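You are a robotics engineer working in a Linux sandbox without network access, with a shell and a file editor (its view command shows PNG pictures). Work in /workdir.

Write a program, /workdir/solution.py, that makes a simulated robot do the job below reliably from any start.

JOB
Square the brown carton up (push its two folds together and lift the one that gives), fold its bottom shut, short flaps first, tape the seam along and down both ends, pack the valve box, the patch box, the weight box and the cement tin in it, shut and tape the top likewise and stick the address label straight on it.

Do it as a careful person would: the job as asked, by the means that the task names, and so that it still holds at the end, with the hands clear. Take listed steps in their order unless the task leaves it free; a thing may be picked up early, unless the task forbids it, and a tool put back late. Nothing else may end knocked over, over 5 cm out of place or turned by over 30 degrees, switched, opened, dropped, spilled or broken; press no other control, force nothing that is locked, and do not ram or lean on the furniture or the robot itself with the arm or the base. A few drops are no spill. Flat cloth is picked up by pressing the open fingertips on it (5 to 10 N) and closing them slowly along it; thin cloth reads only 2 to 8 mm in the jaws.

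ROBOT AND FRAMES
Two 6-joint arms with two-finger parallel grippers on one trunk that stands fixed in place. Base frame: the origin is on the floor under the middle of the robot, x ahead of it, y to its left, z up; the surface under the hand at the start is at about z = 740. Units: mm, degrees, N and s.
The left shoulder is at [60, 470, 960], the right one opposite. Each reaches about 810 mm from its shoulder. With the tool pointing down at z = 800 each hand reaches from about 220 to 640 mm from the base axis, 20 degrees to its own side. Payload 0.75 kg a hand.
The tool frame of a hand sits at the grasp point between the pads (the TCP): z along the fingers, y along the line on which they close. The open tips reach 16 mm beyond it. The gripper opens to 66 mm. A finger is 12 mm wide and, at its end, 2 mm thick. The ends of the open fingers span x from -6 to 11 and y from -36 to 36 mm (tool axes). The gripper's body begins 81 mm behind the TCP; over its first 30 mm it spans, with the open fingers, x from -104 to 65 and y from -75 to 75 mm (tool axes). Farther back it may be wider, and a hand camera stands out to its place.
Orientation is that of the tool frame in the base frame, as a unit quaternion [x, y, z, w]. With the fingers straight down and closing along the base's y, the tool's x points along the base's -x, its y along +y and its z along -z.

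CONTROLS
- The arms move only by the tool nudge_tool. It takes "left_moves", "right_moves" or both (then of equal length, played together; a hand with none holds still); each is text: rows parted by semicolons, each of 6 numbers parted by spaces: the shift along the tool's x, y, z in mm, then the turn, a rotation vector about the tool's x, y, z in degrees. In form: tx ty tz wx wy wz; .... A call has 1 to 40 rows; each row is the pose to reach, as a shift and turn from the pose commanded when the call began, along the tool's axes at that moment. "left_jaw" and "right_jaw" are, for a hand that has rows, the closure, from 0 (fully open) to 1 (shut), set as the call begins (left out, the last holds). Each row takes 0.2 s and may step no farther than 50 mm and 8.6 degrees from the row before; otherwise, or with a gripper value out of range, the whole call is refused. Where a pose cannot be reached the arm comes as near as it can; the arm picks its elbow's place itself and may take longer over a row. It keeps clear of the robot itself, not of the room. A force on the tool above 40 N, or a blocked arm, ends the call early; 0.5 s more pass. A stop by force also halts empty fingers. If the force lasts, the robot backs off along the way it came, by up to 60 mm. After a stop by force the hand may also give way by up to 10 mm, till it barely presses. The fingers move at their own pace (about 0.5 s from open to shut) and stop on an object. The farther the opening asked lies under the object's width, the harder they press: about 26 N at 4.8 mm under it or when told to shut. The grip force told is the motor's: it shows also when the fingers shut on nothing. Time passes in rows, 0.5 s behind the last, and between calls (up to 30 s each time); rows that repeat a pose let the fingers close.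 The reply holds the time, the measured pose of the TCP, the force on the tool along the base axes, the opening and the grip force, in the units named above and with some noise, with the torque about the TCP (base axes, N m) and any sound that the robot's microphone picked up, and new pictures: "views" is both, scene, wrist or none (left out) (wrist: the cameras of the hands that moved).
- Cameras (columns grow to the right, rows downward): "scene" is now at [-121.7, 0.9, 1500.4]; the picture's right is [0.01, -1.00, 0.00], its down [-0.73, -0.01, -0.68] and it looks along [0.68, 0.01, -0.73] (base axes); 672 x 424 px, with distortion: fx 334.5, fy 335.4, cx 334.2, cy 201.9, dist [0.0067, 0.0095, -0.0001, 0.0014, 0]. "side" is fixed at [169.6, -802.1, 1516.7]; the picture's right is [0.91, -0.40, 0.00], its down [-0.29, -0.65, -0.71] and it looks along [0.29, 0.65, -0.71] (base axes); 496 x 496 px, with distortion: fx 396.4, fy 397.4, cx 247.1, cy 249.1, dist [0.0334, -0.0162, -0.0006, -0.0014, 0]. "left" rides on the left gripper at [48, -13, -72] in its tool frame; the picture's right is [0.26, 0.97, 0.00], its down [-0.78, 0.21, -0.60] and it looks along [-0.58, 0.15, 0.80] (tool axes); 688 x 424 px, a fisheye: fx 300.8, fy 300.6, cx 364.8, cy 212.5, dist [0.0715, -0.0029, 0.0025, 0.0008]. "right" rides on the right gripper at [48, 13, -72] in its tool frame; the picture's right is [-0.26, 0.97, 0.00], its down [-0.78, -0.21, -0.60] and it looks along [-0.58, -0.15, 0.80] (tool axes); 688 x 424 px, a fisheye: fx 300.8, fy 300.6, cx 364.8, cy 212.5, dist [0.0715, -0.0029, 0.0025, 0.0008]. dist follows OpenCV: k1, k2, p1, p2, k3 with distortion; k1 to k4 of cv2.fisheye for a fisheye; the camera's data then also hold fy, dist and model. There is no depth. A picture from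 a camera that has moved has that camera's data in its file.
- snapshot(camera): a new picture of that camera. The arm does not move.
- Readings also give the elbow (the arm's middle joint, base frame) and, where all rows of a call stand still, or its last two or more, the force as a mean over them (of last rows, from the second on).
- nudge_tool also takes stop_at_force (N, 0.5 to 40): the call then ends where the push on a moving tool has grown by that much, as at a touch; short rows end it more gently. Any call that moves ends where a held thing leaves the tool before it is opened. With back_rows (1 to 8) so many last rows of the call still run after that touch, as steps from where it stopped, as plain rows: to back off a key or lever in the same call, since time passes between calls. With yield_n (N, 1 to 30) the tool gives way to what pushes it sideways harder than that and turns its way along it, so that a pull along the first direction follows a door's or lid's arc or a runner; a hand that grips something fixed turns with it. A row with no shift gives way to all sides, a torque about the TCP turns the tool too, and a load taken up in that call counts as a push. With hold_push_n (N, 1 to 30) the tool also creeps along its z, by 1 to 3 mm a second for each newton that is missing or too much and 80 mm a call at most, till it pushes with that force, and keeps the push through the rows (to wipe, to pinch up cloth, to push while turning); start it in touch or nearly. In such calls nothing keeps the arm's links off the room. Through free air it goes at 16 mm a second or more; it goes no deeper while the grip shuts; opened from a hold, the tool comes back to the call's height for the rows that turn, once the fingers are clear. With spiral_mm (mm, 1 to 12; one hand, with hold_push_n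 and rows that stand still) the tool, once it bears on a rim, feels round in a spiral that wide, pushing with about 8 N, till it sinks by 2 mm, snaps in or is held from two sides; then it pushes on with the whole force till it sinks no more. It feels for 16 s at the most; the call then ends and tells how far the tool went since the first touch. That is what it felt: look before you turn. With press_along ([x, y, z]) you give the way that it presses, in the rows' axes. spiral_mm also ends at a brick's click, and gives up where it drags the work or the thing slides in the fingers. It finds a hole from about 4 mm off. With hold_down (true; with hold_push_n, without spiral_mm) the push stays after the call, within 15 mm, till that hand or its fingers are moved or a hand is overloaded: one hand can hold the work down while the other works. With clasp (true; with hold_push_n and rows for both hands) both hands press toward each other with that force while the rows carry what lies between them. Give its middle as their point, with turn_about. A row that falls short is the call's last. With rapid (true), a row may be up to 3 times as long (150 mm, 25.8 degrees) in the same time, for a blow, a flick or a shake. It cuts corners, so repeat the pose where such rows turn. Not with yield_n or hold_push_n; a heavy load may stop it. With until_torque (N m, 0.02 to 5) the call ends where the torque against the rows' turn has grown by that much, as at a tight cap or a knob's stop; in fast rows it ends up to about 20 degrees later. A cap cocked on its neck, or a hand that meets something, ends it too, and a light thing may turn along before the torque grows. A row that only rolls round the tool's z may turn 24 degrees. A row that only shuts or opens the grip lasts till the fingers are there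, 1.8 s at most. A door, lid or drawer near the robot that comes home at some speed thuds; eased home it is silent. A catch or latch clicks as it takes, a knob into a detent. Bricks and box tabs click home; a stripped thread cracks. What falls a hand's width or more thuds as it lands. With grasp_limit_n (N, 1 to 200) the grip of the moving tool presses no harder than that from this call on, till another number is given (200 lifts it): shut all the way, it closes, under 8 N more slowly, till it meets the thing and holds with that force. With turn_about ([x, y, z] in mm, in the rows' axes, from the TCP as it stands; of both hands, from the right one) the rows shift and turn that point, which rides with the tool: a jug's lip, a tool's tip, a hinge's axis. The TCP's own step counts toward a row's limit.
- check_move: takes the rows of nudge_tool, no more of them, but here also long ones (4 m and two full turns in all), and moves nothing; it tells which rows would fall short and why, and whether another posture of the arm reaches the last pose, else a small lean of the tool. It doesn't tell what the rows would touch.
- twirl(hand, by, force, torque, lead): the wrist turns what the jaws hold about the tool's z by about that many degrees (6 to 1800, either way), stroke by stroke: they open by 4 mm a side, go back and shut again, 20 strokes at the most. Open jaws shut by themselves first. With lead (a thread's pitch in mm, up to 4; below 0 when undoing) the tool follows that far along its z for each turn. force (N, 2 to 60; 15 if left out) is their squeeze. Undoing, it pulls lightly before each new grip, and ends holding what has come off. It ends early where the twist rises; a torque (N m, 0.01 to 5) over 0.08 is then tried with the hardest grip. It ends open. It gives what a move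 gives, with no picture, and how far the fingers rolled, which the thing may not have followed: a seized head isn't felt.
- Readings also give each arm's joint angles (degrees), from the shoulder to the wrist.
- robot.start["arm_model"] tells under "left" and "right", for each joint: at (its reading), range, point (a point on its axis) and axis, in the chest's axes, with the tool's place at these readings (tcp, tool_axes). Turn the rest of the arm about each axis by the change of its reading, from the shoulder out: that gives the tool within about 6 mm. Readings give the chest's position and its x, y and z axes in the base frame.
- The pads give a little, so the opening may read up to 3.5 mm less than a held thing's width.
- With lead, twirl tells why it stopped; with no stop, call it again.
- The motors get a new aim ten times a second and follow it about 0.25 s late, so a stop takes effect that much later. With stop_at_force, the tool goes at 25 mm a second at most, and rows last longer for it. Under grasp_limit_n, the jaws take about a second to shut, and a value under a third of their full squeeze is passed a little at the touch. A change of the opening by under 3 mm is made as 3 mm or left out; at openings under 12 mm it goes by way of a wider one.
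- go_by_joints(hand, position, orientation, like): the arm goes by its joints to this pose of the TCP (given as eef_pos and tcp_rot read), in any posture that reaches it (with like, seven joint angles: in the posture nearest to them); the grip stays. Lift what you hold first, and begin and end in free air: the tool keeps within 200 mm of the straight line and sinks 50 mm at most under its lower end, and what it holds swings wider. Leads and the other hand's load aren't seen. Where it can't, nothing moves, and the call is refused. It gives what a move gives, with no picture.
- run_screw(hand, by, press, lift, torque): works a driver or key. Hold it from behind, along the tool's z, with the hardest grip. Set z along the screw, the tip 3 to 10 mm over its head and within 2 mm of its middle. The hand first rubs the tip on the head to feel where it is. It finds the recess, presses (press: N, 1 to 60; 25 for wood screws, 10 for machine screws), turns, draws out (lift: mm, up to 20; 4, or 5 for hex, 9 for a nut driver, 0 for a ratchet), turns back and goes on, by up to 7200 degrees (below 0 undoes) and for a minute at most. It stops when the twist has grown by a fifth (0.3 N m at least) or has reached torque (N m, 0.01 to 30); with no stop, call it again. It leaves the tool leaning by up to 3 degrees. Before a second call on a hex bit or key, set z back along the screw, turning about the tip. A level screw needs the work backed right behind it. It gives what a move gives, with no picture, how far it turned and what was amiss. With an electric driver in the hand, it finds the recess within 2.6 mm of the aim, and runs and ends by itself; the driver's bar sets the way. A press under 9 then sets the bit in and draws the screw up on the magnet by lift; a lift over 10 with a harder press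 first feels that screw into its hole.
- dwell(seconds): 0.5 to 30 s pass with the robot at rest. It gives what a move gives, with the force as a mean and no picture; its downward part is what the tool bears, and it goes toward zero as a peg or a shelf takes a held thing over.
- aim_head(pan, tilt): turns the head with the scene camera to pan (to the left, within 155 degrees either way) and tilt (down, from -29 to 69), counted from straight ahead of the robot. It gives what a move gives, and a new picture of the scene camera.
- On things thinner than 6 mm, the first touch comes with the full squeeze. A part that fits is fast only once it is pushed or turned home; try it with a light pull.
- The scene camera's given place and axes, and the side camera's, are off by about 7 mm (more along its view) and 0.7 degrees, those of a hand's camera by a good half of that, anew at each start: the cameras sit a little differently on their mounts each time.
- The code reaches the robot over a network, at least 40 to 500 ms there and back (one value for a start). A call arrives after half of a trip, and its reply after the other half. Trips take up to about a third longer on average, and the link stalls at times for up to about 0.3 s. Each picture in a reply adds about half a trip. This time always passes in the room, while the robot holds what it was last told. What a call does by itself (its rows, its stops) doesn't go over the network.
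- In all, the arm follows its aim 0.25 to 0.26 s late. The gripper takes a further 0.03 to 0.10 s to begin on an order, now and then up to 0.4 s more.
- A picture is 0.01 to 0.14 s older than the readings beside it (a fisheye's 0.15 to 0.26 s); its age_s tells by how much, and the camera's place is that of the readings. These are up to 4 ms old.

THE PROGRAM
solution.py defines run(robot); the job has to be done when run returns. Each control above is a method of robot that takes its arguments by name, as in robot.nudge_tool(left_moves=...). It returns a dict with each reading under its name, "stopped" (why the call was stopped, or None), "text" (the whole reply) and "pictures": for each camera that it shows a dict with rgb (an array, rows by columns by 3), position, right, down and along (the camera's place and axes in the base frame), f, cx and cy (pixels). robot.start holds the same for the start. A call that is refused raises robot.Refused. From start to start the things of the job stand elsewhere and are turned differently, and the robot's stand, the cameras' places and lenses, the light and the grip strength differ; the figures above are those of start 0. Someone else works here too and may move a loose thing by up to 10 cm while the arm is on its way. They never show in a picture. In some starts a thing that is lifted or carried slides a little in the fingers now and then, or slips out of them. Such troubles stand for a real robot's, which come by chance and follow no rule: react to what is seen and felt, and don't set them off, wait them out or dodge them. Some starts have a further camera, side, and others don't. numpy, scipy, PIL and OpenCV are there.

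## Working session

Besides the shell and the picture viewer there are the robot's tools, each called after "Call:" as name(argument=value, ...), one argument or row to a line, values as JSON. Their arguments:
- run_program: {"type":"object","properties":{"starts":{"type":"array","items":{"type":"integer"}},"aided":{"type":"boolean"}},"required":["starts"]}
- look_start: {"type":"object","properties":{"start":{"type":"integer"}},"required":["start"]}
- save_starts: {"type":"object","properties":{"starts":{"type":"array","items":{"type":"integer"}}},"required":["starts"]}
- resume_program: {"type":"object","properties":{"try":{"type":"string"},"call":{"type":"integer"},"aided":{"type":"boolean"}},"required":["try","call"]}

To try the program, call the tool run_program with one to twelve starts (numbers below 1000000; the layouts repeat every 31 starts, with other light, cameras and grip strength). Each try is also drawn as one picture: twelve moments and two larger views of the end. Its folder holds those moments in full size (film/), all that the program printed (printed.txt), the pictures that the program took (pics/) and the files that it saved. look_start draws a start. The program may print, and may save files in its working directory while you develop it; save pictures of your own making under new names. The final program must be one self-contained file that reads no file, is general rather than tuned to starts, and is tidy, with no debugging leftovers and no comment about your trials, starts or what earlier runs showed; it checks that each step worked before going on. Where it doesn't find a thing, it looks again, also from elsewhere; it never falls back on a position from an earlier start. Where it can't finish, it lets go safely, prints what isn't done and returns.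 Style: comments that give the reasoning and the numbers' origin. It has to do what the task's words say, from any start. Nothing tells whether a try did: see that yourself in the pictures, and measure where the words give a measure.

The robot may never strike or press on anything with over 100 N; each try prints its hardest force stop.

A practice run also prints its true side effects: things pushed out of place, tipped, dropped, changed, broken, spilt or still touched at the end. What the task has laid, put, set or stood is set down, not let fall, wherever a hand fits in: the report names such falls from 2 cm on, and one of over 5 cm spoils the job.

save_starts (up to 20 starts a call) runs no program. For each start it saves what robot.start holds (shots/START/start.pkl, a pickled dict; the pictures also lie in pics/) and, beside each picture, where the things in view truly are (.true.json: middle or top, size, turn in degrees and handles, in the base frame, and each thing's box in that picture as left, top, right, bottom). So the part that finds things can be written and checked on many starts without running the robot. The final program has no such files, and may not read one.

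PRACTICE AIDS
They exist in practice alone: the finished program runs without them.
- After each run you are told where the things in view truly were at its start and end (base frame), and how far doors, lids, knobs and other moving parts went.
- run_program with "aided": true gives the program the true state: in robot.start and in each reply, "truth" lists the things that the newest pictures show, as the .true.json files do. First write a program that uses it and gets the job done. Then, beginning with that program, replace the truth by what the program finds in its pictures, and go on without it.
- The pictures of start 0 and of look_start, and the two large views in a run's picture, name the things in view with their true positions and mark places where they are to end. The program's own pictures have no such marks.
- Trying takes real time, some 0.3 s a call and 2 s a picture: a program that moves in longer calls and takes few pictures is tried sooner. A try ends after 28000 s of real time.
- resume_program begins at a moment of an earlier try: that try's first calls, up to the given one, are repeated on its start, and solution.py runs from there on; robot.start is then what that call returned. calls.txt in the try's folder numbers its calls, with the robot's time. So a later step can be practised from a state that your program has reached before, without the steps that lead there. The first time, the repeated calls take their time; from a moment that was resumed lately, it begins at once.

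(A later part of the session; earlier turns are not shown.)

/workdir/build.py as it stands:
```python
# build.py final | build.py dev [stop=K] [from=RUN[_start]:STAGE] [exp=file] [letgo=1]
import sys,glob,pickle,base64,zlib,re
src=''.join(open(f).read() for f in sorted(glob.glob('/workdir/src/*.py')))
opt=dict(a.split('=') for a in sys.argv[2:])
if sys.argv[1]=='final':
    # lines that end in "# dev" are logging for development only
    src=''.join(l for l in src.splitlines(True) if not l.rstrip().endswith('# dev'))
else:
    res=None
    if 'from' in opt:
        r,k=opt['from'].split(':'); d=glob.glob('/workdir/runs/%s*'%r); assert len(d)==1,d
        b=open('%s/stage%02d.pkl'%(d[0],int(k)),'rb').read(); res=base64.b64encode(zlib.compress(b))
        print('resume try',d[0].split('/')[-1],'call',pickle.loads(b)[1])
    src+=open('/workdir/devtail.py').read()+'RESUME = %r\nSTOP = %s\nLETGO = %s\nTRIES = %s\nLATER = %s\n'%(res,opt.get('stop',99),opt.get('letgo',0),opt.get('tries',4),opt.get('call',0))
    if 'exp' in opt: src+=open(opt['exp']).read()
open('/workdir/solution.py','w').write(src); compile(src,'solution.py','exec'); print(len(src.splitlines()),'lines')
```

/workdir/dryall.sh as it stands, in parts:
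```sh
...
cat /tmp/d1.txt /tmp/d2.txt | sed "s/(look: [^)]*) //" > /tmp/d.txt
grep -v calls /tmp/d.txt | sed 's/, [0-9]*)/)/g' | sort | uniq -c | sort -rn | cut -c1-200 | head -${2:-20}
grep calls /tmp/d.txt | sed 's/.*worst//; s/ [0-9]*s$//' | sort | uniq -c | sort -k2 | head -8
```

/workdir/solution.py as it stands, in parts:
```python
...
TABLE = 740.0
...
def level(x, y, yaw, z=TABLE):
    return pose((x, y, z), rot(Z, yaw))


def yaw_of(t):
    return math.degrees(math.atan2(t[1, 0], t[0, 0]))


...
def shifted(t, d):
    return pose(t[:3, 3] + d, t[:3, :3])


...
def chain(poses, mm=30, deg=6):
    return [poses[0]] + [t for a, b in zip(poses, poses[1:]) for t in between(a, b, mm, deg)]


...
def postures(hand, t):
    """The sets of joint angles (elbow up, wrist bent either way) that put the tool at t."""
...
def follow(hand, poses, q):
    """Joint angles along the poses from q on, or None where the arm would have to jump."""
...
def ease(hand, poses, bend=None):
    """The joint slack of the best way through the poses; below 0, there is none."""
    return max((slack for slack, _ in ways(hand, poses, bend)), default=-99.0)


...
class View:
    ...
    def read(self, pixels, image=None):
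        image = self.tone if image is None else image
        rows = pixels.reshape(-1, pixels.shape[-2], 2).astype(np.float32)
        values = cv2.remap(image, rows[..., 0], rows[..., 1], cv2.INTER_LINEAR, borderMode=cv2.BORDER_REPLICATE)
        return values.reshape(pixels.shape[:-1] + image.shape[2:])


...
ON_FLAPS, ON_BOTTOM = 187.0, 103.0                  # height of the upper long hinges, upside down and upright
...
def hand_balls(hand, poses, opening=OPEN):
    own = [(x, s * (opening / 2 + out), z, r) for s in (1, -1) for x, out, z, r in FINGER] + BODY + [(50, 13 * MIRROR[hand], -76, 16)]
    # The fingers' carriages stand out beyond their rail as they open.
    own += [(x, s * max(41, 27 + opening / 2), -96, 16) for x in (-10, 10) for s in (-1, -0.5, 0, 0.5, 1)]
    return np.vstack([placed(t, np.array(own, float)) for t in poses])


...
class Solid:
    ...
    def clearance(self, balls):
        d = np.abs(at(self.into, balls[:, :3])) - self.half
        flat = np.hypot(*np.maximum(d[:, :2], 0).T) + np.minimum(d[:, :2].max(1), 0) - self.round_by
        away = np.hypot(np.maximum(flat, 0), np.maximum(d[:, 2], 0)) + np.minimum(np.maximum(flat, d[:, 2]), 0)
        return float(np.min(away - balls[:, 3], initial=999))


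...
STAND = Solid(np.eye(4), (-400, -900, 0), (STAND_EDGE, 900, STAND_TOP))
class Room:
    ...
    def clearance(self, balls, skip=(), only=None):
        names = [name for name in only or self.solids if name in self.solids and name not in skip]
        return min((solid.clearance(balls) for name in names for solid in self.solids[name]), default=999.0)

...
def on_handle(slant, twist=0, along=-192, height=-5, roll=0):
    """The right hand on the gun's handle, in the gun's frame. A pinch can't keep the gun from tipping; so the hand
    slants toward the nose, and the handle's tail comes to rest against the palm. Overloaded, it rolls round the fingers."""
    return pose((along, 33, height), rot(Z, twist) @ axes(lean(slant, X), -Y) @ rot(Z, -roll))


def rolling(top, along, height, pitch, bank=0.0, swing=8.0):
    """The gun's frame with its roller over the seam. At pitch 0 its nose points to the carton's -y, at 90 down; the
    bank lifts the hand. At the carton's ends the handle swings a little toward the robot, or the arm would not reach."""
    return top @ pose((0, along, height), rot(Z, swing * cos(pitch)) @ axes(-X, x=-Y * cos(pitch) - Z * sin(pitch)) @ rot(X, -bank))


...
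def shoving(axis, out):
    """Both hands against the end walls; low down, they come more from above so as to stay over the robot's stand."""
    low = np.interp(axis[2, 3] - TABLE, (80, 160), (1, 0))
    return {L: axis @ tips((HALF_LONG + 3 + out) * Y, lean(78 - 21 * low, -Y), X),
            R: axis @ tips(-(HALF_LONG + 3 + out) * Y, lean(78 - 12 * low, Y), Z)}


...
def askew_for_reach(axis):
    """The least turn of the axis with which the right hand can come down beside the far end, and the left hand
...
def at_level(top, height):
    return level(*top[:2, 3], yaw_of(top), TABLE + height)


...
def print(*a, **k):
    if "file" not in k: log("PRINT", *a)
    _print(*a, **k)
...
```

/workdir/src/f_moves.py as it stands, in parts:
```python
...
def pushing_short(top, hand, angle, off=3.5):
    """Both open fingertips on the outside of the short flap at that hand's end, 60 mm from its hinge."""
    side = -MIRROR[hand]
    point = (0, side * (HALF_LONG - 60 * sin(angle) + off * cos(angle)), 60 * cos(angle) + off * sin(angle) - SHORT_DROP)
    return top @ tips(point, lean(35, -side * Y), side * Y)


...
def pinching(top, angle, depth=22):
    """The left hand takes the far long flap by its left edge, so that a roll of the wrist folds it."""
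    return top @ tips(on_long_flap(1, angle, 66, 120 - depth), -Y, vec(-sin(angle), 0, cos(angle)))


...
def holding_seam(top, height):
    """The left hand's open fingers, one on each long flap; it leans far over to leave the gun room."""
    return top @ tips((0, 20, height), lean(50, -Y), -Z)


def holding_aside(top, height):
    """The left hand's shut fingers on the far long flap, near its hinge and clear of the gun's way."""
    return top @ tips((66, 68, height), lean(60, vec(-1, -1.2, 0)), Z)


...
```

```bash
cd /workdir; grep -n "FORCING\|forced\|standing\|PRINT\|carried\|=== done [4-7]\|give" runs/140_start91/log.txt | cut -c1-175 | awk '!/give/ || (NR%4==0)' | head -90
```

```text
63:#175 standing [ 402.2 -172.8   39.6   -8.1    2.2   -2.3    0.8   -2.7] 0.59 K [ 397.  -172.2  876.1] yaw 39.9 l_z -0.00 h_z -1.00 th 82 lb=0 rb=0 fb=0 kb=0 rt=0
64:#175 === done 4 stand it up cpu 3 t None
67:#184 give -5 5.3 [-10.4  17.4   5.8] [27.5 -3.2 -8. ]
69:#187 carried K [ 399.2 -179.   877.5] yaw 40.2 l_z -0.01 h_z -1.00 th 89 lb=0 rb=0 fb=0 kb=0 lt=0 rt=0
72:#192 standing [ 405.7 -179.9   40.1   -1.9    2.2   -3.4    1.1   -2.1] 0.59 K [ 401.  -178.8  876. ] yaw 39.8 l_z -0.00 h_z -1.00 th 89 lb=0 rb=0 fb=0 kb=0
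76:#203 standing [ 406.  -182.6   41.4   -3.1   57.6   75.2   -0.    -0.9] 0.64 K [ 402.5 -180.6  876.1] yaw 40.8 l_z -0.00 h_z -1.00 th 88 lb=67 rb=73 fb=0 kb=0 rt=0
77:#203 === done 5 fold the bottom's short flaps cpu 3 t None
78:#203 FORCING [ 419. -172.]
79:#206 standing [ 406.1 -182.5   41.3   -2.9   55.4   75.2    0.    -0.7] 0.65 K [ 402.5 -180.6  876.1] yaw 40.8 l_z -0.00 h_z -1.00 th 88 lb=67 rb=73 fb=0 kb=0 rt=0
80:#212 give -3 0.6 [-7.6 14.6  5.2] [28.5 -0.2 -8.3]
83:#216 carried K [ 416.4 -177.3  877.9] yaw 41.2 l_z -0.02 h_z -1.00 th 88 lb=67 rb=73 fb=0 kb=0 lt=0 rt=0
86:#221 standing [ 420.8 -177.2   41.6   -3.6   62.2   75.5   -0.4   -1.3] 0.62 K [ 416.5 -175.5  876. ] yaw 41.4 l_z -0.00 h_z -1.00 th 88 lb=67 rb=73 fb=0 kb=0
90:#231 carried K [ 418.9 -177.5  878.6] yaw 42.2 l_z -0.02 h_z -1.00 th 87 lb=67 rb=73 fb=0 kb=-1 lt=0 rt=0
93:#236 standing [ 421.9 -175.8   42.5   -3.6   55.3   75.1   -1.8   -2.1] 0.63 K [ 418. -174.  876.] yaw 42.4 l_z -0.00 h_z -1.00 th 87 lb=67 rb=73 fb=0 kb=-1
96:#244 give -7 8.2 [-11.   21.1   5.6] [31.6 -5.9 -8. ]
97:#246 carried K [ 419.1 -177.3  877.1] yaw 42.1 l_z -0.01 h_z -1.00 th 87 lb=67 rb=73 fb=0 kb=-1 lt=0 rt=0
100:#251 standing [ 421.5 -176.3   42.5   -4.    61.2   75.    -2.9   -1.3] 0.63 K [ 418. -174.  876.] yaw 42.2 l_z 0.00 h_z -1.00 th 87 lb=67 rb=73 fb=0 kb=-1
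102:#258 give -5 5.3 [-8.9 17.8  5.4] [31.  -1.9 -7.6]
104:#261 carried K [ 419.5 -176.1  877.2] yaw 42.4 l_z -0.01 h_z -1.00 th 87 lb=67 rb=73 fb=0 kb=-1 lt=0 rt=0
107:#266 standing [ 422.2 -174.9   42.5   -3.6   55.8   75.1   -2.2   -2.2] 0.64 K [ 418.3 -173.3  876. ] yaw 42.4 l_z -0.00 h_z -1.00 th 87 lb=67 rb=73 fb=0 kb=-1
108:#272 give -3 1.2 [-7.7 15.7  5.2] [30.5 -0.5 -7.4]
111:#276 carried K [ 418.3 -176.5  876.5] yaw 42.1 l_z -0.00 h_z -1.00 th 87 lb=67 rb=73 fb=0 kb=-1 lt=0 rt=0
114:#278 PRINT again: the carton won't slide to its place [('fold_long', 2858), ('slide_to', 2562)]
115:#278 PRINT Trying again, as the carton won't slide to its place.
117:#287 standing [ 421.7 -176.4   42.4   -3.4   54.4   75.    -1.9   -1.4] 0.63 K [ 417.3 -174.6  876. ] yaw 42.3 l_z -0.00 h_z -1.00 th 87 lb=67 rb=73 fb=0 kb=-1
118:#290 standing [ 421.6 -176.4   42.3   -3.6   54.1   75.1   -2.1   -2.5] 0.63 K [ 417.3 -174.6  876. ] yaw 42.3 l_z -0.00 h_z -1.00 th 87 lb=67 rb=73 fb=0 kb=-1
119:#296 give -3 1.1 [-6.5 15.   5.4] [29.   0.7 -8.5]
122:#300 carried K [ 404.  -186.7  877.5] yaw 43.2 l_z -0.01 h_z -1.00 th 87 lb=67 rb=73 fb=0 kb=-1 lt=0 rt=0
125:#305 standing [ 409.6 -187.    43.3   -3.3   56.6   75.5   -1.    -3.3] 0.63 K [ 404.2 -185.8  876. ] yaw 43.5 l_z 0.00 h_z -1.00 th 87 lb=67 rb=73 fb=0 kb=-1
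149:#343 === done 6 fold the bottom's long flaps cpu 16 t 655.8
151:#345 standing [ 412.  -182.2   45.6   -2.9   85.5   86.3   94.2   87.8] 0.58 K [ 406.5 -179.5  876.3] yaw 45.4 l_z -0.00 h_z -1.00 th 88 lb=90 fb=90 kb=90 lt=0 ft=0 kt=0
171:#378 PRINT again: a move was stopped in row 6 (right hand): the force on the tool passed its limit at 40 N (the readings are from after the stop); the commanded pose is no
172:#378 PRINT Trying again, as a move was stopped in row 6 (right hand): the force on the tool passed its limit at 40 N (the readings are from after the stop); the commanded 
181:#405 standing [ 436.9 -157.2   43.6   -2.1   85.    90.    80.9   54.1] 0.61 K [ 431.6 -156.   876.1] yaw 43.2 l_z -0.00 h_z -1.00 th 88 lb=88 rb=88 fb=53 kb=49 rt=0
182:#408 standing [ 437.  -157.2   43.6   -2.3   85.1   90.5   81.    53.5] 0.62 K [ 431.6 -156.   876.1] yaw 43.2 l_z -0.00 h_z -1.00 th 88 lb=88 rb=88 fb=53 kb=49 rt=0
185:#418 give -5 8.7 [-11.9  21.2   7.2] [32.8 -5.3 -7.5]
186:#420 carried K [ 401.9 -187.   876.8] yaw 47.0 l_z -0.00 h_z -1.00 th 88 lb=88 rb=88 fb=53 kb=49 lt=0 rt=0
189:#425 standing [ 407.4 -189.7   47.3   -3.7   87.7   90.    88.7   54.1] 0.57 K [ 400.5 -186.6  876. ] yaw 47.3 l_z 0.00 h_z -1.00 th 88 lb=88 rb=88 fb=53 kb=49
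191:#432 give -5 8.5 [-9.4 22.6  7. ] [31.6 -6.3 -7.7]
192:#434 carried K [ 402.9 -186.2  878.2] yaw 47.6 l_z -0.02 h_z -1.00 th 88 lb=88 rb=88 fb=53 kb=49 lt=0 rt=0
195:#439 standing [ 407.9 -186.    47.5   -2.7   85.8   90.7   87.3   55.4] 0.61 K [ 402.2 -183.5  876. ] yaw 47.4 l_z 0.00 h_z -1.00 th 88 lb=88 rb=88 fb=53 kb=49
197:#446 give -5 9.0 [-9.4 23.   6.3] [31.7 -4.9 -6.8]
198:#448 carried K [ 402.5 -186.5  876.4] yaw 47.3 l_z -0.00 h_z -1.00 th 88 lb=88 rb=88 fb=53 kb=49 lt=0 rt=0
201:#453 standing [ 407.7 -186.7   47.8   -2.5   85.4   90.6   88.5   54.6] 0.59 K [ 402.  -184.4  876. ] yaw 47.6 l_z 0.00 h_z -1.00 th 88 lb=88 rb=88 fb=53 kb=49
203:#460 give -5 8.2 [-10.3  21.9   4.7] [31.2 -6.  -7.8]
204:#462 carried K [ 402.5 -186.8  876.6] yaw 47.2 l_z -0.00 h_z -1.00 th 88 lb=88 rb=88 fb=53 kb=49 lt=0 rt=0
207:#467 standing [ 408.5 -187.3   47.6   -3.1   86.8   91.3   87.9   55.1] 0.60 K [ 402.  -184.5  876. ] yaw 47.5 l_z -0.00 h_z -1.00 th 88 lb=88 rb=88 fb=53 kb=49
208:#473 standing [ 407.4 -186.1   48.    -2.4   85.8   91.7   51.    54.3] 0.68 K [ 402.  -184.5  876. ] yaw 47.5 l_z -0.00 h_z -1.00 th 88 lb=88 rb=88 fb=53 kb=49
209:#476 standing [ 407.5 -186.4   48.    -2.5   86.2   92.3   51.    54.7] 0.68 K [ 402.  -184.5  876. ] yaw 47.5 l_z -0.00 h_z -1.00 th 88 lb=88 rb=88 fb=53 kb=49
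212:#485 carried K [ 402.5 -185.7  876.6] yaw 47.2 l_z -0.00 h_z -1.00 th 88 lb=88 rb=88 fb=53 kb=49 lt=0 rt=0
215:#490 standing [ 407.6 -186.1   47.7   -2.5   85.8   92.    51.1   54.2] 0.67 K [ 402.5 -184.5  876. ] yaw 47.3 l_z 0.00 h_z -1.00 th 88 lb=88 rb=88 fb=53 kb=49
218:#499 carried K [ 402.3 -185.5  876.9] yaw 46.9 l_z -0.01 h_z -1.00 th 88 lb=88 rb=88 fb=53 kb=49 lt=0 rt=0
221:#504 standing [ 407.5 -185.9   47.5   -2.4   85.7   91.9   51.    54.1] 0.66 K [ 402.5 -184.4  876. ] yaw 47.2 l_z 0.00 h_z -1.00 th 88 lb=88 rb=88 fb=53 kb=49
224:#513 carried K [ 402.4 -186.6  876.6] yaw 46.7 l_z -0.00 h_z -1.00 th 88 lb=88 rb=88 fb=53 kb=49 lt=0 rt=0
227:#518 standing [ 407.7 -185.9   47.6   -2.5   85.8   92.1   51.1   53.9] 0.68 K [ 402.5 -184.3  876. ] yaw 47.2 l_z -0.00 h_z -1.00 th 88 lb=88 rb=88 fb=53 kb=49
230:#527 carried K [ 402.5 -186.3  876.2] yaw 46.8 l_z -0.00 h_z -1.00 th 88 lb=88 rb=88 fb=53 kb=49 lt=0 rt=0
233:#532 standing [ 407.5 -186.3   47.5   -2.7   85.8   92.2   51.    54.4] 0.69 K [ 402.4 -184.6  876. ] yaw 47.1 l_z -0.00 h_z -1.00 th 88 lb=88 rb=88 fb=53 kb=49
275:#597 PRINT again: a move was stopped in row 5 (right hand): the force on the tool passed its limit at 40 N (the readings are from after the stop); the commanded pose is no
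276:#597 PRINT Trying again, as a move was stopped in row 5 (right hand): the force on the tool passed its limit at 40 N (the readings are from after the stop); the commanded 
287:#624 standing [ 438.3 -157.2   45.1   -2.2   86.1   91.5   48.6   52.8] 0.68 K [ 432.5 -155.7  876.1] yaw 44.6 l_z -0.00 h_z -1.00 th 88 lb=88 rb=88 fb=53 kb=46 rt=0
288:#627 standing [ 438.4 -157.1   45.    -2.2   86.6   91.5   48.8   52.8] 0.68 K [ 432.5 -155.7  876.1] yaw 44.6 l_z -0.00 h_z -1.00 th 88 lb=88 rb=88 fb=53 kb=46 rt=0
292:#640 carried K [ 402.2 -187.2  876.8] yaw 48.8 l_z -0.00 h_z -1.00 th 88 lb=88 rb=88 fb=53 kb=46 lt=0 rt=0
295:#645 standing [ 406.  -188.6   49.6   -2.4   85.9   92.4   48.4   54.5] 0.66 K [ 400.6 -186.7  876. ] yaw 49.0 l_z -0.00 h_z -1.00 th 88 lb=88 rb=88 fb=53 kb=46
298:#654 carried K [ 402.8 -186.1  877.5] yaw 48.8 l_z -0.01 h_z -1.00 th 88 lb=88 rb=88 fb=53 kb=46 lt=0 rt=0
301:#659 standing [ 407.7 -184.8   49.4   -2.5   85.    92.1   48.4   53.9] 0.69 K [ 402.6 -183.   876. ] yaw 48.9 l_z -0.00 h_z -1.00 th 88 lb=88 rb=88 fb=53 kb=46
304:#668 carried K [ 402.2 -187.3  877.7] yaw 49.2 l_z -0.02 h_z -1.00 th 88 lb=88 rb=88 fb=53 kb=46 lt=0 rt=0
307:#673 standing [ 406.9 -186.2   49.8   -2.5   85.5   92.    48.3   54.5] 0.68 K [ 401.8 -184.5  876. ] yaw 49.3 l_z -0.00 h_z -1.00 th 88 lb=88 rb=88 fb=53 kb=46
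310:#682 carried K [ 401.8 -186.5  876.8] yaw 49.2 l_z -0.00 h_z -1.00 th 88 lb=88 rb=88 fb=53 kb=46 lt=0 rt=0
313:#687 standing [ 407.2 -186.7   49.9   -2.8   85.7   92.3   48.2   54.5] 0.69 K [ 402.  -184.5  876. ] yaw 49.3 l_z 0.00 h_z -1.00 th 88 lb=88 rb=88 fb=53 kb=46
316:#696 carried K [ 402.7 -185.8  876.6] yaw 48.3 l_z -0.00 h_z -1.00 th 88 lb=88 rb=88 fb=53 kb=46 lt=0 rt=0
319:#698 PRINT again: the carton won't slide to its place [('lay_tape', 2457), ('hold_for_taping', 2445), ('see_flaps', 2140)]
320:#698 PRINT Trying again, as the carton won't slide to its place.
325:#711 standing [ 407.9 -185.    49.4   -2.5   85.3   92.3   48.3   54.3] 0.68 K [ 402.6 -183.3  876. ] yaw 49.0 l_z -0.00 h_z -1.00 th 88 lb=88 rb=88 fb=53 kb=46
326:#714 standing [ 407.8 -184.9   49.4   -2.4   85.3   92.2   48.4   54.2] 0.69 K [ 402.6 -183.3  876. ] yaw 49.0 l_z -0.00 h_z -1.00 th 88 lb=88 rb=88 fb=53 kb=46
327:#720 give -3 7.0 [-10.3  20.3   5.6] [29.6 -5.5 -7.6]
329:#723 carried K [ 402.7 -186.6  877. ] yaw 48.8 l_z -0.01 h_z -1.00 th 88 lb=88 rb=88 fb=53 kb=46 lt=0 rt=0
332:#728 standing [ 407.5 -185.6   49.6   -2.8   85.8   92.1   48.5   54.5] 0.67 K [ 402.3 -183.7  876. ] yaw 49.0 l_z -0.00 h_z -1.00 th 88 lb=88 rb=88 fb=53 kb=46
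333:#734 give -3 6.0 [-9.8 20.3  6.4] [29.4 -4.3 -7.7]
335:#737 carried K [ 402.5 -186.   876.2] yaw 48.9 l_z 0.00 h_z -1.00 th 88 lb=88 rb=88 fb=53 kb=46 lt=0 rt=0
338:#742 standing [ 407.3 -185.3   49.7   -2.7   85.7   92.2   48.3   54.5] 0.67 K [ 402.  -183.5  876. ] yaw 49.3 l_z 0.00 h_z -1.00 th 88 lb=88 rb=88 fb=53 kb=46
339:#748 give -3 6.6 [-9.4 20.3  6.4] [28.6 -3.9 -7.3]
341:#751 carried K [ 402.  -185.   876.6] yaw 49.1 l_z -0.00 h_z -1.00 th 88 lb=88 rb=88 fb=53 kb=46 lt=0 rt=0
344:#756 standing [ 407.3 -185.6   49.7   -2.8   85.7   92.2   48.4   54.5] 0.68 K [ 402.  -183.6  876. ] yaw 49.2 l_z 0.00 h_z -1.00 th 88 lb=88 rb=88 fb=53 kb=46
345:#762 give -3 5.9 [-7.6 19.   7.4] [28.8 -3.9 -7.8]
347:#765 carried K [ 401.8 -186.   876.5] yaw 49.0 l_z -0.00 h_z -1.00 th 88 lb=88 rb=88 fb=53 kb=46 lt=0 rt=0
350:#770 standing [ 407.  -185.9   49.5   -2.8   85.6   92.3   48.5   53.9] 0.68 K [ 401.7 -184.3  876. ] yaw 49.1 l_z -0.00 h_z -1.00 th 88 lb=88 rb=88 fb=52 kb=46
351:#776 give -3 6.6 [-9.7 21.1  6.5] [30.4 -4.5 -7.3]
353:#779 carried K [ 402.  -185.6  877.5] yaw 49.2 l_z -0.01 h_z -1.00 th 88 lb=88 rb=88 fb=52 kb=46 lt=0 rt=0
356:#781 PRINT again: the carton won't slide to its place [('lay_tape', 2457), ('hold_for_taping', 2445), ('see_flaps', 2140)]
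357:#781 PRINT Trying again, as the carton won't slide to its place.
```

```bash
cd /workdir && sed -n '149,182p;255,288p' runs/140_start91/log.txt | cut -c1-190; sed -n '2463p' runs/140_start91/solution.py
```

```text
#343 === done 6 fold the bottom's long flaps cpu 16 t 655.8
#344 seam hold [-0.6 12.1  6.1]
#345 standing [ 412.  -182.2   45.6   -2.9   85.5   86.3   94.2   87.8] 0.58 K [ 406.5 -179.5  876.3] yaw 45.4 l_z -0.00 h_z -1.00 th 88 lb=90 fb=90 kb=90 lt=0 ft=0 kt=0
#345 seam hold [-5.2 10.4  6.1]
#349 far end [-1.2  4.2 -0.9  2.2] 0.38
#352 gun [ 650.9 -577.5  769. ] 0 1.0
#361 held [  48.9   -0.7 -196.5  -11.3   -0.4] 0.82 w 21.8 roller [-105.3 -413.5 -109.6]
#364 held [  49.3   -0.7 -194.5  -10.3   -0.5] 0.77 w 21.8 roller [  -2.2 -187.5   -0.8]
#365 [-148.  -38.  153.] lag [-1.9 -0.2 -5.5] at [  -3.7 -148.9  -46. ] 21.8
#368 held [  48.9    0.2 -194.1  -10.6   -0.9] 0.77 w 21.8 roller [  -1.3 -148.   -36.9]
#370 [-140.  -38.  153.] lag [ 0.9  0.9 -9.2] at [   0.2 -138.2  -44.5] 21.8
#371 [-137.5  -37.5  153. ] lag [ 0.8  0.4 -9. ] at [   0.2 -136.4  -44.2] 21.8
#372 [-135.   -37.2  153. ] lag [ 0.5 -0.1 -9.4] at [   0.2 -134.5  -44.7] 21.8
#373 [-132.5  -36.5  153. ] lag [ 0.  -1.8 -8.4] at [   0.1 -134.1  -44.4] 21.8
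#374 nudge_tool  heard: rip
#374 [-130.   -36.2  153. ] lag [-1.2 -4.  -7.3] at [  -0.1 -134.2  -44. ] 21.8 rip
#375 nudge_tool  heard: rip
#375 [-130.   -20.2  153. ] lag [-1.4 -3.9 -8.6] at [   0.  -134.2  -29.3] 21.8 rip
#376 [-130.    -1.2  153. ] lag [-0.8 -3.3 -9.3] at [  -0.4 -133.3  -10.3] 21.8
#377 nudge_tool  heard: rip
#377 [-127.5    0.1  153. ] lag [-1.9 -5.8 -7.5] at [  -0.5 -133.9   -9.1] 21.8 rip
#378 nudge_tool stopped in row 6 (right hand): the force on the tool passed its limit at 40 N (the reading  [1.2, -3.5, 1.6] [-28.1, 7.3, -7.2]
#378 PRINT again: a move was stopped in row 6 (right hand): the force on the tool passed its limit at 40 N (the readings are from after the stop); the commanded pose is now the measured one 
#378 PRINT Trying again, as a move was stopped in row 6 (right hand): the force on the tool passed its limit at 40 N (the readings are from after the stop); the commanded pose is now the mea
#378 seam hold [-2.1 -4.   9.4]
#381 seam hold [-4.3 17.1 15.1]
#385 held [  49.1   -0.7 -194.7  -10.4   -1.1] 0.80 w 21.8 roller [ -29.3 -167.9   30.9]
#387 nudge_tool  heard: snap
#395 laid r at [ 459.7 -543.4  769.3] err [ 3.2 -0.2  6.7] [-0.2 -0.9 -0.1] F [ 0.5  0.3 17.7] w 21.8
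#399 gun [ 658.6 -549.1  769. ] 9 1.0
#400 seam hold [533.  391.8 287.6]
#400 seam hold [533.  391.8 287.6]
#405 standing [ 436.9 -157.2   43.6   -2.1   85.    90.    80.9   54.1] 0.61 K [ 431.6 -156.   876.1] yaw 43.2 l_z -0.00 h_z -1.00 th 88 lb=88 rb=88 fb=53 kb=49 rt=0
#408 standing [ 437.  -157.2   43.6   -2.3   85.1   90.5   81.    53.5] 0.62 K [ 431.6 -156.   876.1] yaw 43.2 l_z -0.00 h_z -1.00 th 88 lb=88 rb=88 fb=53 kb=49 rt=0
#568 far end [-0.8  3.6 -1.5  2.1] 0.39
#571 gun [ 655.1 -548.   769. ] 8 1.0
#580 held [  48.1   -0.6 -195.2  -12.7   -0.1] 0.83 w 21.8 roller [-111.7 -412.9 -108. ]
#583 held [  48.3   -1.  -194.3  -11.8   -0.7] 0.70 w 21.8 roller [  -1.7 -188.5   -4.5]
#583 held [  48.3   -1.  -194.3  -11.8   -0.7] 0.70 w 21.8 roller [  -1.7 -188.5   -4.5]
#583 held [  48.3   -1.  -194.3  -11.8   -0.7] 0.70 w 21.8 roller [  -1.7 -188.5   -4.5]
#584 [-148.  -38.  153.] lag [-3.  -0.7 -6.6] at [  -4.7 -149.5  -47.3] 21.8
#587 held [  48.6   -0.1 -193.2  -11.6   -0.5] 0.77 w 21.8 roller [   1.2 -147.1  -35.8]
#589 [-140.  -38.  153.] lag [ 0.7  0.7 -8.6] at [   0.3 -138.7  -44.8] 21.8
#590 [-137.5  -37.2  153. ] lag [-0.1 -0.4 -9.1] at [  -0.1 -137.3  -44.5] 21.8
#591 [-135.   -36.7  153. ] lag [ 0.3  0.3 -9.7] at [  -0.1 -134.1  -44.5] 21.8
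#592 [-132.5  -36.2  153. ] lag [ 0.1 -1.8 -8.3] at [   0.7 -134.3  -44.4] 21.8
#593 nudge_tool  heard: rip
#593 [-130.   -35.8  153. ] lag [-1.1 -4.  -7.7] at [   1.  -134.4  -44.3] 21.8 rip
#594 [-130.   -19.8  153. ] lag [ -1.6  -3.3 -10.5] at [  -1.  -133.5  -30.8] 21.8
#595 nudge_tool  heard: rip
#595 [-127.5  -17.8  153. ] lag [-2.8 -5.6 -9.4] at [  -1.3 -133.6  -28.4] 21.8 rip
#596 nudge_tool  heard: rip
#596 [-127.5    1.2  153. ] lag [ -2.8  -5.9 -10.2] at [  -1.8 -133.9  -10.2] 21.8 rip
#597 nudge_tool stopped in row 5 (right hand): the force on the tool passed its limit at 40 N (the reading  [-0.3, 2.1, 2.5] [-27.0, 6.4, -6.5]
#597 PRINT again: a move was stopped in row 5 (right hand): the force on the tool passed its limit at 40 N (the readings are from after the stop); the commanded pose is now the measured one 
#597 PRINT Trying again, as a move was stopped in row 5 (right hand): the force on the tool passed its limit at 40 N (the readings are from after the stop); the commanded pose is now the mea
#597 seam hold [-2.5 -1.8  9. ]
#600 seam hold [-0.7 15.3 15.1]
#604 held [  48.2   -0.9 -193.7  -11.6   -1.3] 0.72 w 21.8 roller [ -31.8 -169.5   10.7]
#604 held [  48.2   -0.9 -193.7  -11.6   -1.3] 0.72 w 21.8 roller [ -31.8 -169.5   10.7]
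#604 held [  48.2   -0.9 -193.7  -11.6   -1.3] 0.72 w 21.8 roller [ -31.8 -169.5   10.7]
#606 nudge_tool  heard: snap
#614 laid r at [ 459.6 -543.2  765.9] err [ 2.1 -0.1  4.5] [-0.3 -1.  -0.1] F [ 0.   0.2 15.9] w 21.8
#618 gun [ 655.4 -551.9  769. ] 8 1.0
#619 seam hold [550.6 381.1 291. ]
#619 seam hold [550.6 381.1 291. ]
#624 standing [ 438.3 -157.2   45.1   -2.2   86.1   91.5   48.6   52.8] 0.68 K [ 432.5 -155.7  876.1] yaw 44.6 l_z -0.00 h_z -1.00 th 88 lb=88 rb=88 fb=53 kb=46 rt=0
#627 standing [ 438.4 -157.1   45.    -2.2   86.6   91.5   48.8   52.8] 0.68 K [ 432.5 -155.7  876.1] yaw 44.6 l_z -0.00 h_z -1.00 th 88 lb=88 rb=88 fb=53 kb=46 rt=0
        self.hover((-150, 5, 150), (-140, 38, 115), (-113, 35, 90))
```

```bash
cd /workdir && for s in 110 111; do echo == $s; grep -n "FORCING\|forced\|standing\|PRINT again\|=== done \(5\|6\|7\|15\|16\|17\) \|stopped" runs/140_start$s/log.txt | cut -c1-135 | sed 's/l_z.*//; s/^[0-9]*://' | awk '/done 5 |done 15 /{p=1} /done 7 |done 17 /{print; p=0} p' | cut -c1-120 | head -44; done
```

```text
== 110
#209 === done 5 fold the bottom's short flaps cpu 1 t None
#209 FORCING [ 412. -172.]
#212 standing [ 381.2 -178.7   39.4   -2.7   63.9   74.5    0.2    0.5] 0.63 K [ 378.6 -180.5  876.1] yaw 39.1 
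#226 standing [ 411.6 -176.1   39.5   -1.8   64.    74.7    0.4   -0.6] 0.62 K [ 407.5 -178.3  876. ] yaw 39.6 
#240 standing [ 411.9 -173.3   41.    -2.9   63.6   74.3    0.3   -0.6] 0.64 K [ 408.9 -175.8  876. ] yaw 40.9 
#254 standing [ 412.5 -172.8   40.6   -2.2   58.7   74.2   -0.3   -0.9] 0.61 K [ 409.  -175.6  876. ] yaw 41.2 
#268 standing [ 412.4 -174.3   41.3   -3.1   64.8   74.4    0.2   -1.8] 0.63 K [ 409.  -176.6  876. ] yaw 41.2 
#279 PRINT again: the carton won't slide to its place [('fold_long', 2858), ('slide_to', 2562)]
#289 standing [ 412.3 -174.2   42.9   -3.3   65.4   74.5   -1.9   -1.3] 0.63 K [ 409.  -176.3  876. ] yaw 42.4 
#292 standing [ 412.  -174.4   42.8   -3.3   64.6   74.3   -2.2   -1.1] 0.62 K [ 409.  -176.3  876. ] yaw 42.4 
#306 standing [ 378.1 -184.9   43.6   -3.3   64.5   74.9   -2.5   -1.6] 0.63 K [ 375.1 -186.3  876. ] yaw 43.3 
#342 === done 6 fold the bottom's long flaps cpu 16 t 708.4
#344 standing [ 381.1 -178.6   43.9   -3.4   84.3   92.    95.8   88.5] 0.61 K [ 378.9 -180.8  876.3] yaw 43.5 
#410 === done 7 tape the bottom cpu 8 t 832.8
#636 === done 15 fold the top's short flaps cpu 1 t None
#636 FORCING [ 414. -172.]
#639 standing [ 401.  -182.8   36.5    1.2   53.1   73.1   -0.3    1.5] 0.62 K [ 397.8 -185.5  792. ] yaw 36.2 
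#653 standing [ 400.1 -186.3   35.     1.4   57.9   73.1   -0.2    1.4] 0.61 K [ 396.7 -188.5  792. ] yaw 35.9 
#670 standing [ 363.5 -205.8   26.7    0.5   68.    73.7   -1.4    2.4] 0.62 K [ 360.5 -206.9  792. ] yaw 27.4 
#684 standing [ 418.9 -168.9   37.3    1.1   67.2   72.8   -0.7    1.2] 0.66 K [ 415.8 -170.7  792. ] yaw 37.6 
#698 standing [ 419.4 -171.4   35.5    1.8   59.    72.9   -0.1    0.5] 0.64 K [ 415.8 -173.6  792. ] yaw 36.4 
#709 PRINT again: the carton won't slide to its place [('fold_long', 2858), ('slide_to', 2562)]
#716 standing [ 418.8 -171.2   35.9    1.7   55.2   72.5   -0.4    0.9] 0.65 K [ 415.4 -173.9  792. ] yaw 36.9 
#754 === done 16 fold the top's long flaps cpu 9 t 1584.5
#756 standing [ 425.3 -164.9   36.7    0.3   89.3   92.2   91.4   90.3] 0.63 K [ 422.7 -167.9  792.3] yaw 36.6 
#822 === done 17 tape the top cpu 8 t 1707.1
== 111
#178 === done 5 fold the bottom's short flaps cpu 10 t None
#178 FORCING [ 412. -172.]
#181 standing [ 383.5 -181.9   42.1   -3.2   61.1   74.4   -2.1    0.1] 0.60 K [ 384.5 -186.   876.1] yaw 41.5 
#196 standing [ 408.9 -172.6   41.9   -3.9   62.    74.4   -1.8   -0.3] 0.59 K [ 410.  -176.9  876. ] yaw 41.2 
#211 standing [ 412.2 -171.7   42.1   -3.8   62.1   74.3   -2.1    0.2] 0.61 K [ 413.3 -176.3  876. ] yaw 41.7 
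#225 standing [ 412.1 -172.3   42.    -3.7   61.2   74.3   -2.    -0.1] 0.61 K [ 412.8 -176.5  876. ] yaw 41.4 
#240 standing [ 412.1 -172.3   42.3   -3.9   61.7   74.2   -1.9   -0.2] 0.60 K [ 413.3 -176.7  876. ] yaw 41.7 
#252 PRINT again: the carton won't slide to its place [('fold_long', 2858), ('slide_to', 2562)]
#262 standing [ 411.7 -171.5   42.1   -3.4   53.3   74.1   -1.4   -0.8] 0.60 K [ 412.6 -176.3  876. ] yaw 41.7 
#265 standing [ 411.6 -171.5   42.3   -3.4   53.8   74.1   -1.2   -0.3] 0.60 K [ 412.6 -176.3  876. ] yaw 41.7 
#279 standing [ 378.1 -182.6   43.1   -4.    62.    74.5   -2.5   -0.2] 0.59 K [ 379.  -186.7  876. ] yaw 42.4 
#319 === done 6 fold the bottom's long flaps cpu 16 t 652.2
#321 standing [ 377.8 -178.6   42.5   -4.1   83.6   88.6   95.9   88.2] 0.51 K [ 378.5 -182.8  876.2] yaw 42.0 
#387 === done 7 tape the bottom cpu 10 t 771.0
#577 === done 15 fold the top's short flaps cpu 1 t None
#577 FORCING [ 414. -172.]
#580 standing [ 399.2 -182.6   38.     0.4   65.3   73.3   -0.5    1.1] 0.58 K [ 400.  -186.2  792. ] yaw 37.4 
#594 standing [ 398.8 -182.6   36.8    0.1   65.7   73.1   -0.9   -0.3] 0.56 K [ 399.5 -186.7  792. ] yaw 37.2 
#608 standing [ 399.2 -184.5   36.9   -0.    65.3   73.2   -1.4   -0.5] 0.58 K [ 400.3 -188.   792. ] yaw 37.1 
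#625 standing [ 362.3 -203.7   30.6   -3.6   66.2   72.7    2.1   -1.2] 0.51 K [ 357.1 -210.9  792. ] yaw 27.8 
#639 standing [ 399.6 -182.9   37.6    0.5   69.2   73.1   -0.4    0. ] 0.59 K [ 399.6 -187.1  792. ] yaw 38.1 
#650 PRINT again: the carton won't slide to its place [('fold_long', 2858), ('slide_to', 2562)]
#657 standing [ 398.7 -182.8   36.8    0.    65.3   73.    -1.    -1.2] 0.60 K [ 399.2 -187.2  792.1] yaw 37.5 
#695 === done 16 fold the top's long flaps cpu 11 t 1435.9
#697 standing [ 400.6 -179.9   37.8    0.2   91.3   85.7   92.    89.4] 0.59 K [ 401.5 -184.4  792.3] yaw 37.0 
#768 === done 17 tape the top cpu 8 t 1555.5
```

```bash
cd /workdir && python3 build.py final >/dev/null && cp solution.py /tmp/cur.py && cat > t65.py <<'EOF'
exec(open('/tmp/cur.py').read())
np.set_printoptions(precision=1,suppress=True,linewidth=200)
H0=(49,0,-194,-10,0)
def q3(top,st):
    P=chain([rolling(top,*s)@on_handle(*H0) for s in st],16,4); q=[q for q in postures(R,P[0]) if q[4]>0]
    if not q: return None
    qs=follow(R,P,q[0]); return None if qs is None else np.array(qs)[:,2].round()
A=[(-130,0,153),(-150,5,150),(-140,38,115),(-113,35,90)]
B=[(-130,0,153),(-148,-4,140),(-146,10,115),(-136,38,100),(-113,35,90)]
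for H,x,y,p in ((ON_FLAPS,411,-178,44.7),(ON_FLAPS,410,-177,42.2),(ON_FLAPS,396,-170,43.9),(ON_FLAPS,386,-175,46.4),(ON_FLAPS,405,-182,40),(ON_FLAPS,405,-182,37),(ON_FLAPS,378,-182,42),(ON_BOTTOM,418,-174,40.6),(ON_BOTTOM,400,-182,38)):
    top=level(x,y,p,TABLE+H); ask=lambda t:round(yaw_of(askew_for_reach(at_level(t,H-24))))
    print(H,x,y,p,'askew',ask(top),'\n   A',q3(top,A)[:13],'\n   B',q3(top,B)[:13])
print([ (x,p,round(yaw_of(askew_for_reach(level(x,-55,p,TABLE+H-24))))) for x in (345,385) for p in (8,18,30) for H in (ON_FLAPS,ON_BOTTOM)])
for H in (ON_FLAPS,ON_BOTTOM):
  for x,y in ((345,-55),(385,-55),(378,-182),(405,-182)):
    print(H,x,y,[(p,round(min(ease(h,[shifted(t,70*Z),t]) for h,t in shoving(level(x,y,p,TABLE+H-24),18).items())),round(min(STAND.clearance(hand_balls(h,[t],66*(h==R))) for h,t in shoving(level(x,y,p,TABLE+H-24),18).items()))) for p in (-4,2,8,14,24,30,36,42)])
EOF
python3 t65.py; grep -h "=== done 6 " -A2 runs/140_start106/log.txt | cut -c1-140
```

```text
187.0 411 -178 44.7 askew -6 
   A [53. 48. 43. 46. 48. 50. 52. 53. 54. 54. 55. 55. 54.] 
   B [53. 52. 51. 50. 49. 52. 54. 55. 57. 58. 59. 60. 61.]
187.0 410 -177 42.2 askew -4 
   A [61. 58. 53. 55. 57. 59. 60. 60. 61. 61. 61. 61. 60.] 
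   B [61. 61. 60. 59. 58. 60. 61. 62. 63. 64. 65. 65. 66.]
187.0 396 -170 43.9 askew -2 
   A [63. 59. 56. 58. 59. 60. 62. 62. 63. 63. 63. 63. 62.] 
   B [63. 62. 62. 61. 60. 62. 63. 64. 65. 66. 67. 67. 68.]
187.0 386 -175 46.4 askew -4 
   A [60. 56. 52. 54. 56. 58. 59. 60. 61. 61. 61. 61. 61.] 
   B [60. 59. 59. 58. 57. 59. 61. 62. 63. 64. 65. 66. 67.]
187.0 405 -182 40 askew 0 
   A [69. 65. 62. 63. 65. 66. 67. 67. 67. 68. 67. 67. 66.] 
   B [69. 68. 67. 66. 65. 67. 68. 69. 70. 70. 71. 71. 72.]
187.0 405 -182 37 askew 0 
   A [76. 73. 70. 71. 72. 73. 73. 74. 74. 74. 73. 72. 71.] 
   B [76. 75. 74. 74. 73. 74. 75. 75. 76. 76. 76. 76. 76.]
187.0 378 -182 42 askew 0 
   A [73. 70. 67. 69. 70. 71. 72. 72. 73. 73. 72. 72. 71.] 
   B [73. 73. 72. 71. 71. 72. 73. 74. 75. 75. 76. 76. 76.]
103.0 418 -174 40.6 askew -2 
   A [66. 63. 61. 64. 66. 69. 71. 72. 74. 75. 76. 76. 77.] 
   B [66. 67. 67. 67. 67. 70. 72. 74. 76. 77. 78. 79. 81.]
103.0 400 -182 38 askew 0 
   A [78. 76. 74. 76. 78. 80. 82. 83. 84. 85. 86. 86. 86.] 
   B [78. 79. 79. 79. 79. 81. 83. 84. 86. 87. 88. 89. 90.]
[(345, 8, 0), (345, 8, 0), (345, 18, 0), (345, 18, 0), (345, 30, 0), (345, 30, -2), (385, 8, 0), (385, 8, 0), (385, 18, 0), (385, 18, 0), (385, 30, 0), (385, 30, 0)]
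187.0 345 -55 [(-4, 33, 99), (2, 30, 119), (8, 27, 102), (14, 31, 84), (24, 33, 51), (30, 28, 39), (36, 22, 35), (42, 16, 35)]
187.0 385 -55 [(-4, 33, 130), (2, 29, 151), (8, 32, 130), (14, 35, 112), (24, 27, 82), (30, 22, 63), (36, 15, 47), (42, 6, 38)]
187.0 378 -182 [(-4, 21, 124), (2, 25, 146), (8, 28, 125), (14, 28, 107), (24, 20, 76), (30, 15, 58), (36, 10, 44), (42, 4, 36)]
187.0 405 -182 [(-4, 25, 147), (2, 28, 169), (8, 31, 146), (14, 27, 126), (24, 18, 96), (30, 13, 79), (36, 7, 61), (42, 1, 47)]
103.0 345 -55 [(-4, 39, 68), (2, 35, 94), (8, 29, 73), (14, 23, 54), (24, 16, 30), (30, 15, 7), (36, 18, -5), (42, 12, -5)]
103.0 385 -55 [(-4, 36, 107), (2, 36, 132), (8, 31, 109), (14, 25, 88), (24, 16, 57), (30, 14, 43), (36, 11, 24), (42, 3, 5)]
103.0 378 -182 [(-4, 26, 101), (2, 27, 125), (8, 20, 103), (14, 13, 81), (24, 4, 51), (30, 5, 39), (36, 10, 17), (42, 10, -1)]
103.0 405 -182 [(-4, 24, 127), (2, 27, 151), (8, 22, 128), (14, 14, 106), (24, 3, 73), (30, 2, 57), (36, 8, 43), (42, 4, 24)]
#221 === done 6 fold the bottom's long flaps cpu 1 t 484.7
#222 seam hold [-0.9 11.7  5.7]
#223 standing [ 402.7 -173.6   44.3   -1.1   93.6   90.9   91.5   89.2] 0.60 K [ 407.  -171.4  876.3] yaw 44.2 l_z 0.00 h_z -1.00 th 89 lb=9
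```

```bash
cd /workdir && cat > t66.py <<'EOF'
exec(open('/tmp/cur.py').read())
np.set_printoptions(precision=1,suppress=True,linewidth=200)
H0=(49,0,-194,-10,0)
def mq(hand,P,bend=None):
    P=chain(P,30,8); best=0
    for q in postures(hand,P[0]):
        if bend and q[4]*bend<0: continue
        qs=follow(hand,P,q)
        if qs is not None: best=max(best,min(q[2] for q in qs))
    return round(best)
def tp(top,st): return [rolling(top,*s)@on_handle(*H0) for s in st]
B=[(-130,0,153),(-148,-4,140),(-146,10,115),(-136,38,100),(-113,35,90)]
def al(top):
    arcs = {hand: [pushing_short(top, hand, 0, 40)]+[pushing_short(top, hand, angle) for angle in range(0, 121, 30)] for hand in (L, R)}
    return dict(sL=mq(L,arcs[L]), sR=mq(R,arcs[R]), lL=mq(L,[pinching(top, 0, -45)] + [pinching(top, angle) for angle in (0, 55, 80)]),
      seam=mq(L,[holding_seam(top, 50), holding_seam(top, -55)]), aside=mq(L,[holding_aside(top, 50), holding_aside(top, -40)]),
      t0=mq(R,tp(top,[(-185,0,118),(-148,-38,153)]),1), far=mq(R,tp(top,B),1), near=mq(R,tp(top,[(110,0,90),(120,30,85),(146,20,55),(148,-3,7,11,8),(130,-38,12,11,8)]),1),
      off=mq(R,tp(top,[(146,-24,22),(158,0,50),(160,110,70)]),1))
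for H,x in ((ON_FLAPS,378),(ON_FLAPS,405),(ON_BOTTOM,405)):
  for y in (-176,):
    for p in (34,36,38,40,42,44,46): print(H,x,y,p,al(level(x,y,p,TABLE+H)))
EOF
python3 t66.py; grep -n "stopped" -B4 -A3 runs/140_start111/log.txt | cut -c1-200 | head -12; grep -h "stopped in" -A1 runs/12[0-9]_*/log.txt runs/13*/log.txt | grep -o "\[('[a-z_]*'.*" | sed "s/, [0-9]*)/)/g" | sort | uniq -c
```

```text
187.0 378 -176 34 {'sL': 58, 'sR': 73, 'lL': 107, 'seam': 56, 'aside': 71, 't0': 82, 'far': 86, 'near': 29, 'off': 31}
187.0 378 -176 36 {'sL': 58, 'sR': 70, 'lL': 106, 'seam': 56, 'aside': 74, 't0': 79, 'far': 84, 'near': 40, 'off': 37}
187.0 378 -176 38 {'sL': 57, 'sR': 66, 'lL': 106, 'seam': 55, 'aside': 76, 't0': 75, 'far': 80, 'near': 49, 'off': 42}
187.0 378 -176 40 {'sL': 56, 'sR': 63, 'lL': 105, 'seam': 54, 'aside': 79, 't0': 71, 'far': 76, 'near': 56, 'off': 47}
187.0 378 -176 42 {'sL': 55, 'sR': 59, 'lL': 104, 'seam': 53, 'aside': 81, 't0': 67, 'far': 71, 'near': 62, 'off': 50}
187.0 378 -176 44 {'sL': 54, 'sR': 56, 'lL': 103, 'seam': 52, 'aside': 83, 't0': 63, 'far': 66, 'near': 67, 'off': 54}
187.0 378 -176 46 {'sL': 52, 'sR': 52, 'lL': 102, 'seam': 50, 'aside': 85, 't0': 58, 'far': 61, 'near': 72, 'off': 57}
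187.0 405 -176 34 {'sL': 53, 'sR': 63, 'lL': 104, 'seam': 51, 'aside': 64, 't0': 74, 'far': 79, 'near': 32, 'off': 26}
187.0 405 -176 36 {'sL': 52, 'sR': 59, 'lL': 104, 'seam': 50, 'aside': 67, 't0': 70, 'far': 75, 'near': 43, 'off': 34}
187.0 405 -176 38 {'sL': 52, 'sR': 55, 'lL': 103, 'seam': 50, 'aside': 70, 't0': 66, 'far': 71, 'near': 51, 'off': 40}
187.0 405 -176 40 {'sL': 51, 'sR': 51, 'lL': 103, 'seam': 49, 'aside': 72, 't0': 62, 'far': 66, 'near': 58, 'off': 44}
187.0 405 -176 42 {'sL': 50, 'sR': 46, 'lL': 102, 'seam': 47, 'aside': 75, 't0': 57, 'far': 61, 'near': 64, 'off': 48}
187.0 405 -176 44 {'sL': 48, 'sR': 41, 'lL': 101, 'seam': 46, 'aside': 77, 't0': 51, 'far': 55, 'near': 69, 'off': 52}
187.0 405 -176 46 {'sL': 47, 'sR': 35, 'lL': 100, 'seam': 45, 'aside': 79, 't0': 45, 'far': 48, 'near': 74, 'off': 55}
103.0 405 -176 34 {'sL': 60, 'sR': 73, 'lL': 100, 'seam': 59, 'aside': 69, 't0': 81, 'far': 86, 'near': 35, 'off': 53}
103.0 405 -176 36 {'sL': 60, 'sR': 69, 'lL': 100, 'seam': 59, 'aside': 72, 't0': 76, 'far': 82, 'near': 45, 'off': 59}
103.0 405 -176 38 {'sL': 59, 'sR': 66, 'lL': 100, 'seam': 58, 'aside': 75, 't0': 72, 'far': 77, 'near': 52, 'off': 65}
103.0 405 -176 40 {'sL': 58, 'sR': 62, 'lL': 99, 'seam': 58, 'aside': 77, 't0': 66, 'far': 72, 'near': 59, 'off': 70}
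103.0 405 -176 42 {'sL': 58, 'sR': 59, 'lL': 98, 'seam': 57, 'aside': 79, 't0': 61, 'far': 67, 'near': 65, 'off': 74}
103.0 405 -176 44 {'sL': 56, 'sR': 55, 'lL': 97, 'seam': 56, 'aside': 81, 't0': 54, 'far': 62, 'near': 70, 'off': 77}
103.0 405 -176 46 {'sL': 55, 'sR': 51, 'lL': 96, 'seam': 54, 'aside': 83, 't0': 47, 'far': 56, 'near': 75, 'off': 79}
56-#147  r at [ 444.4 -126.7 1008.2] err [-0.2 -0.6  4.2] [ 0.5 -0.2 -0.4] F [-14.1 -14.7  -4.2] w 2.6
57-#152 stands 0.58 lies 0.22
58-#155 standing [ 372.7 -177.    39.7   -3.7    1.9   -0.8    1.5    1.5] 0.58 K [ 373.5 -182.1  876.1] yaw 39.0 l_z -0.00 h_z -1.00 th 87 lb=0 rb=0 fb=0 kb=0 rt=0
59-#155 === done 4 stand it up cpu 3 t None
60:#160 nudge_tool stopped in row 27 (right hand): the force on the tool passed its limit at 41 N (the readin  [-6.4, 14.8, -2.2] [-1.1, -0.9, -0.3]
61:#160 PRINT again: a move was stopped in row 27 (right hand): the force on the tool passed its limit at 41 N (the readings are from after the stop); the commanded pose is now the measured one [('fol
62:#160 PRINT Trying again, as a move was stopped in row 27 (right hand): the force on the tool passed its limit at 41 N (the readings are from after the stop); the commanded pose is now the measured 
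63-#160 seam hold [ 2.2 59.8  9.7]
64-#167 standing [ 386.1 -183.    42.3   -4.1   48.3   55.9   -1.2   -0.5] 0.57 K [ 386.  -188.   876.1] yaw 41.8 l_z -0.00 h_z -1.00 th 86 lb=43 rb=41 fb=-1 kb=-1 rt=0
65-#173 short K [ 384.3 -186.   876.2] yaw 41.6 l_z -0.00 h_z -1.00 th 88 lb=110 rb=117 fb=-1 kb=-1 lt=0 rt=0
      1 [('attempt'), ('pack'), ('slide_to'), ('clasp'), ('move'), ('send'), ('call')]
      1 [('finish_taping'), ('put_gun_back'), ('travel')]
      3 [('lay_tape'), ('hold_for_taping'), ('fold_long')]
      2 [('lay_tape'), ('take_gun'), ('move')]
      1 [('make_room'), ('rearrange'), ('take')]
      2 [('pack'), ('slide_to'), ('clasp')]
      2 [('pack'), ('take'), ('move')]
```

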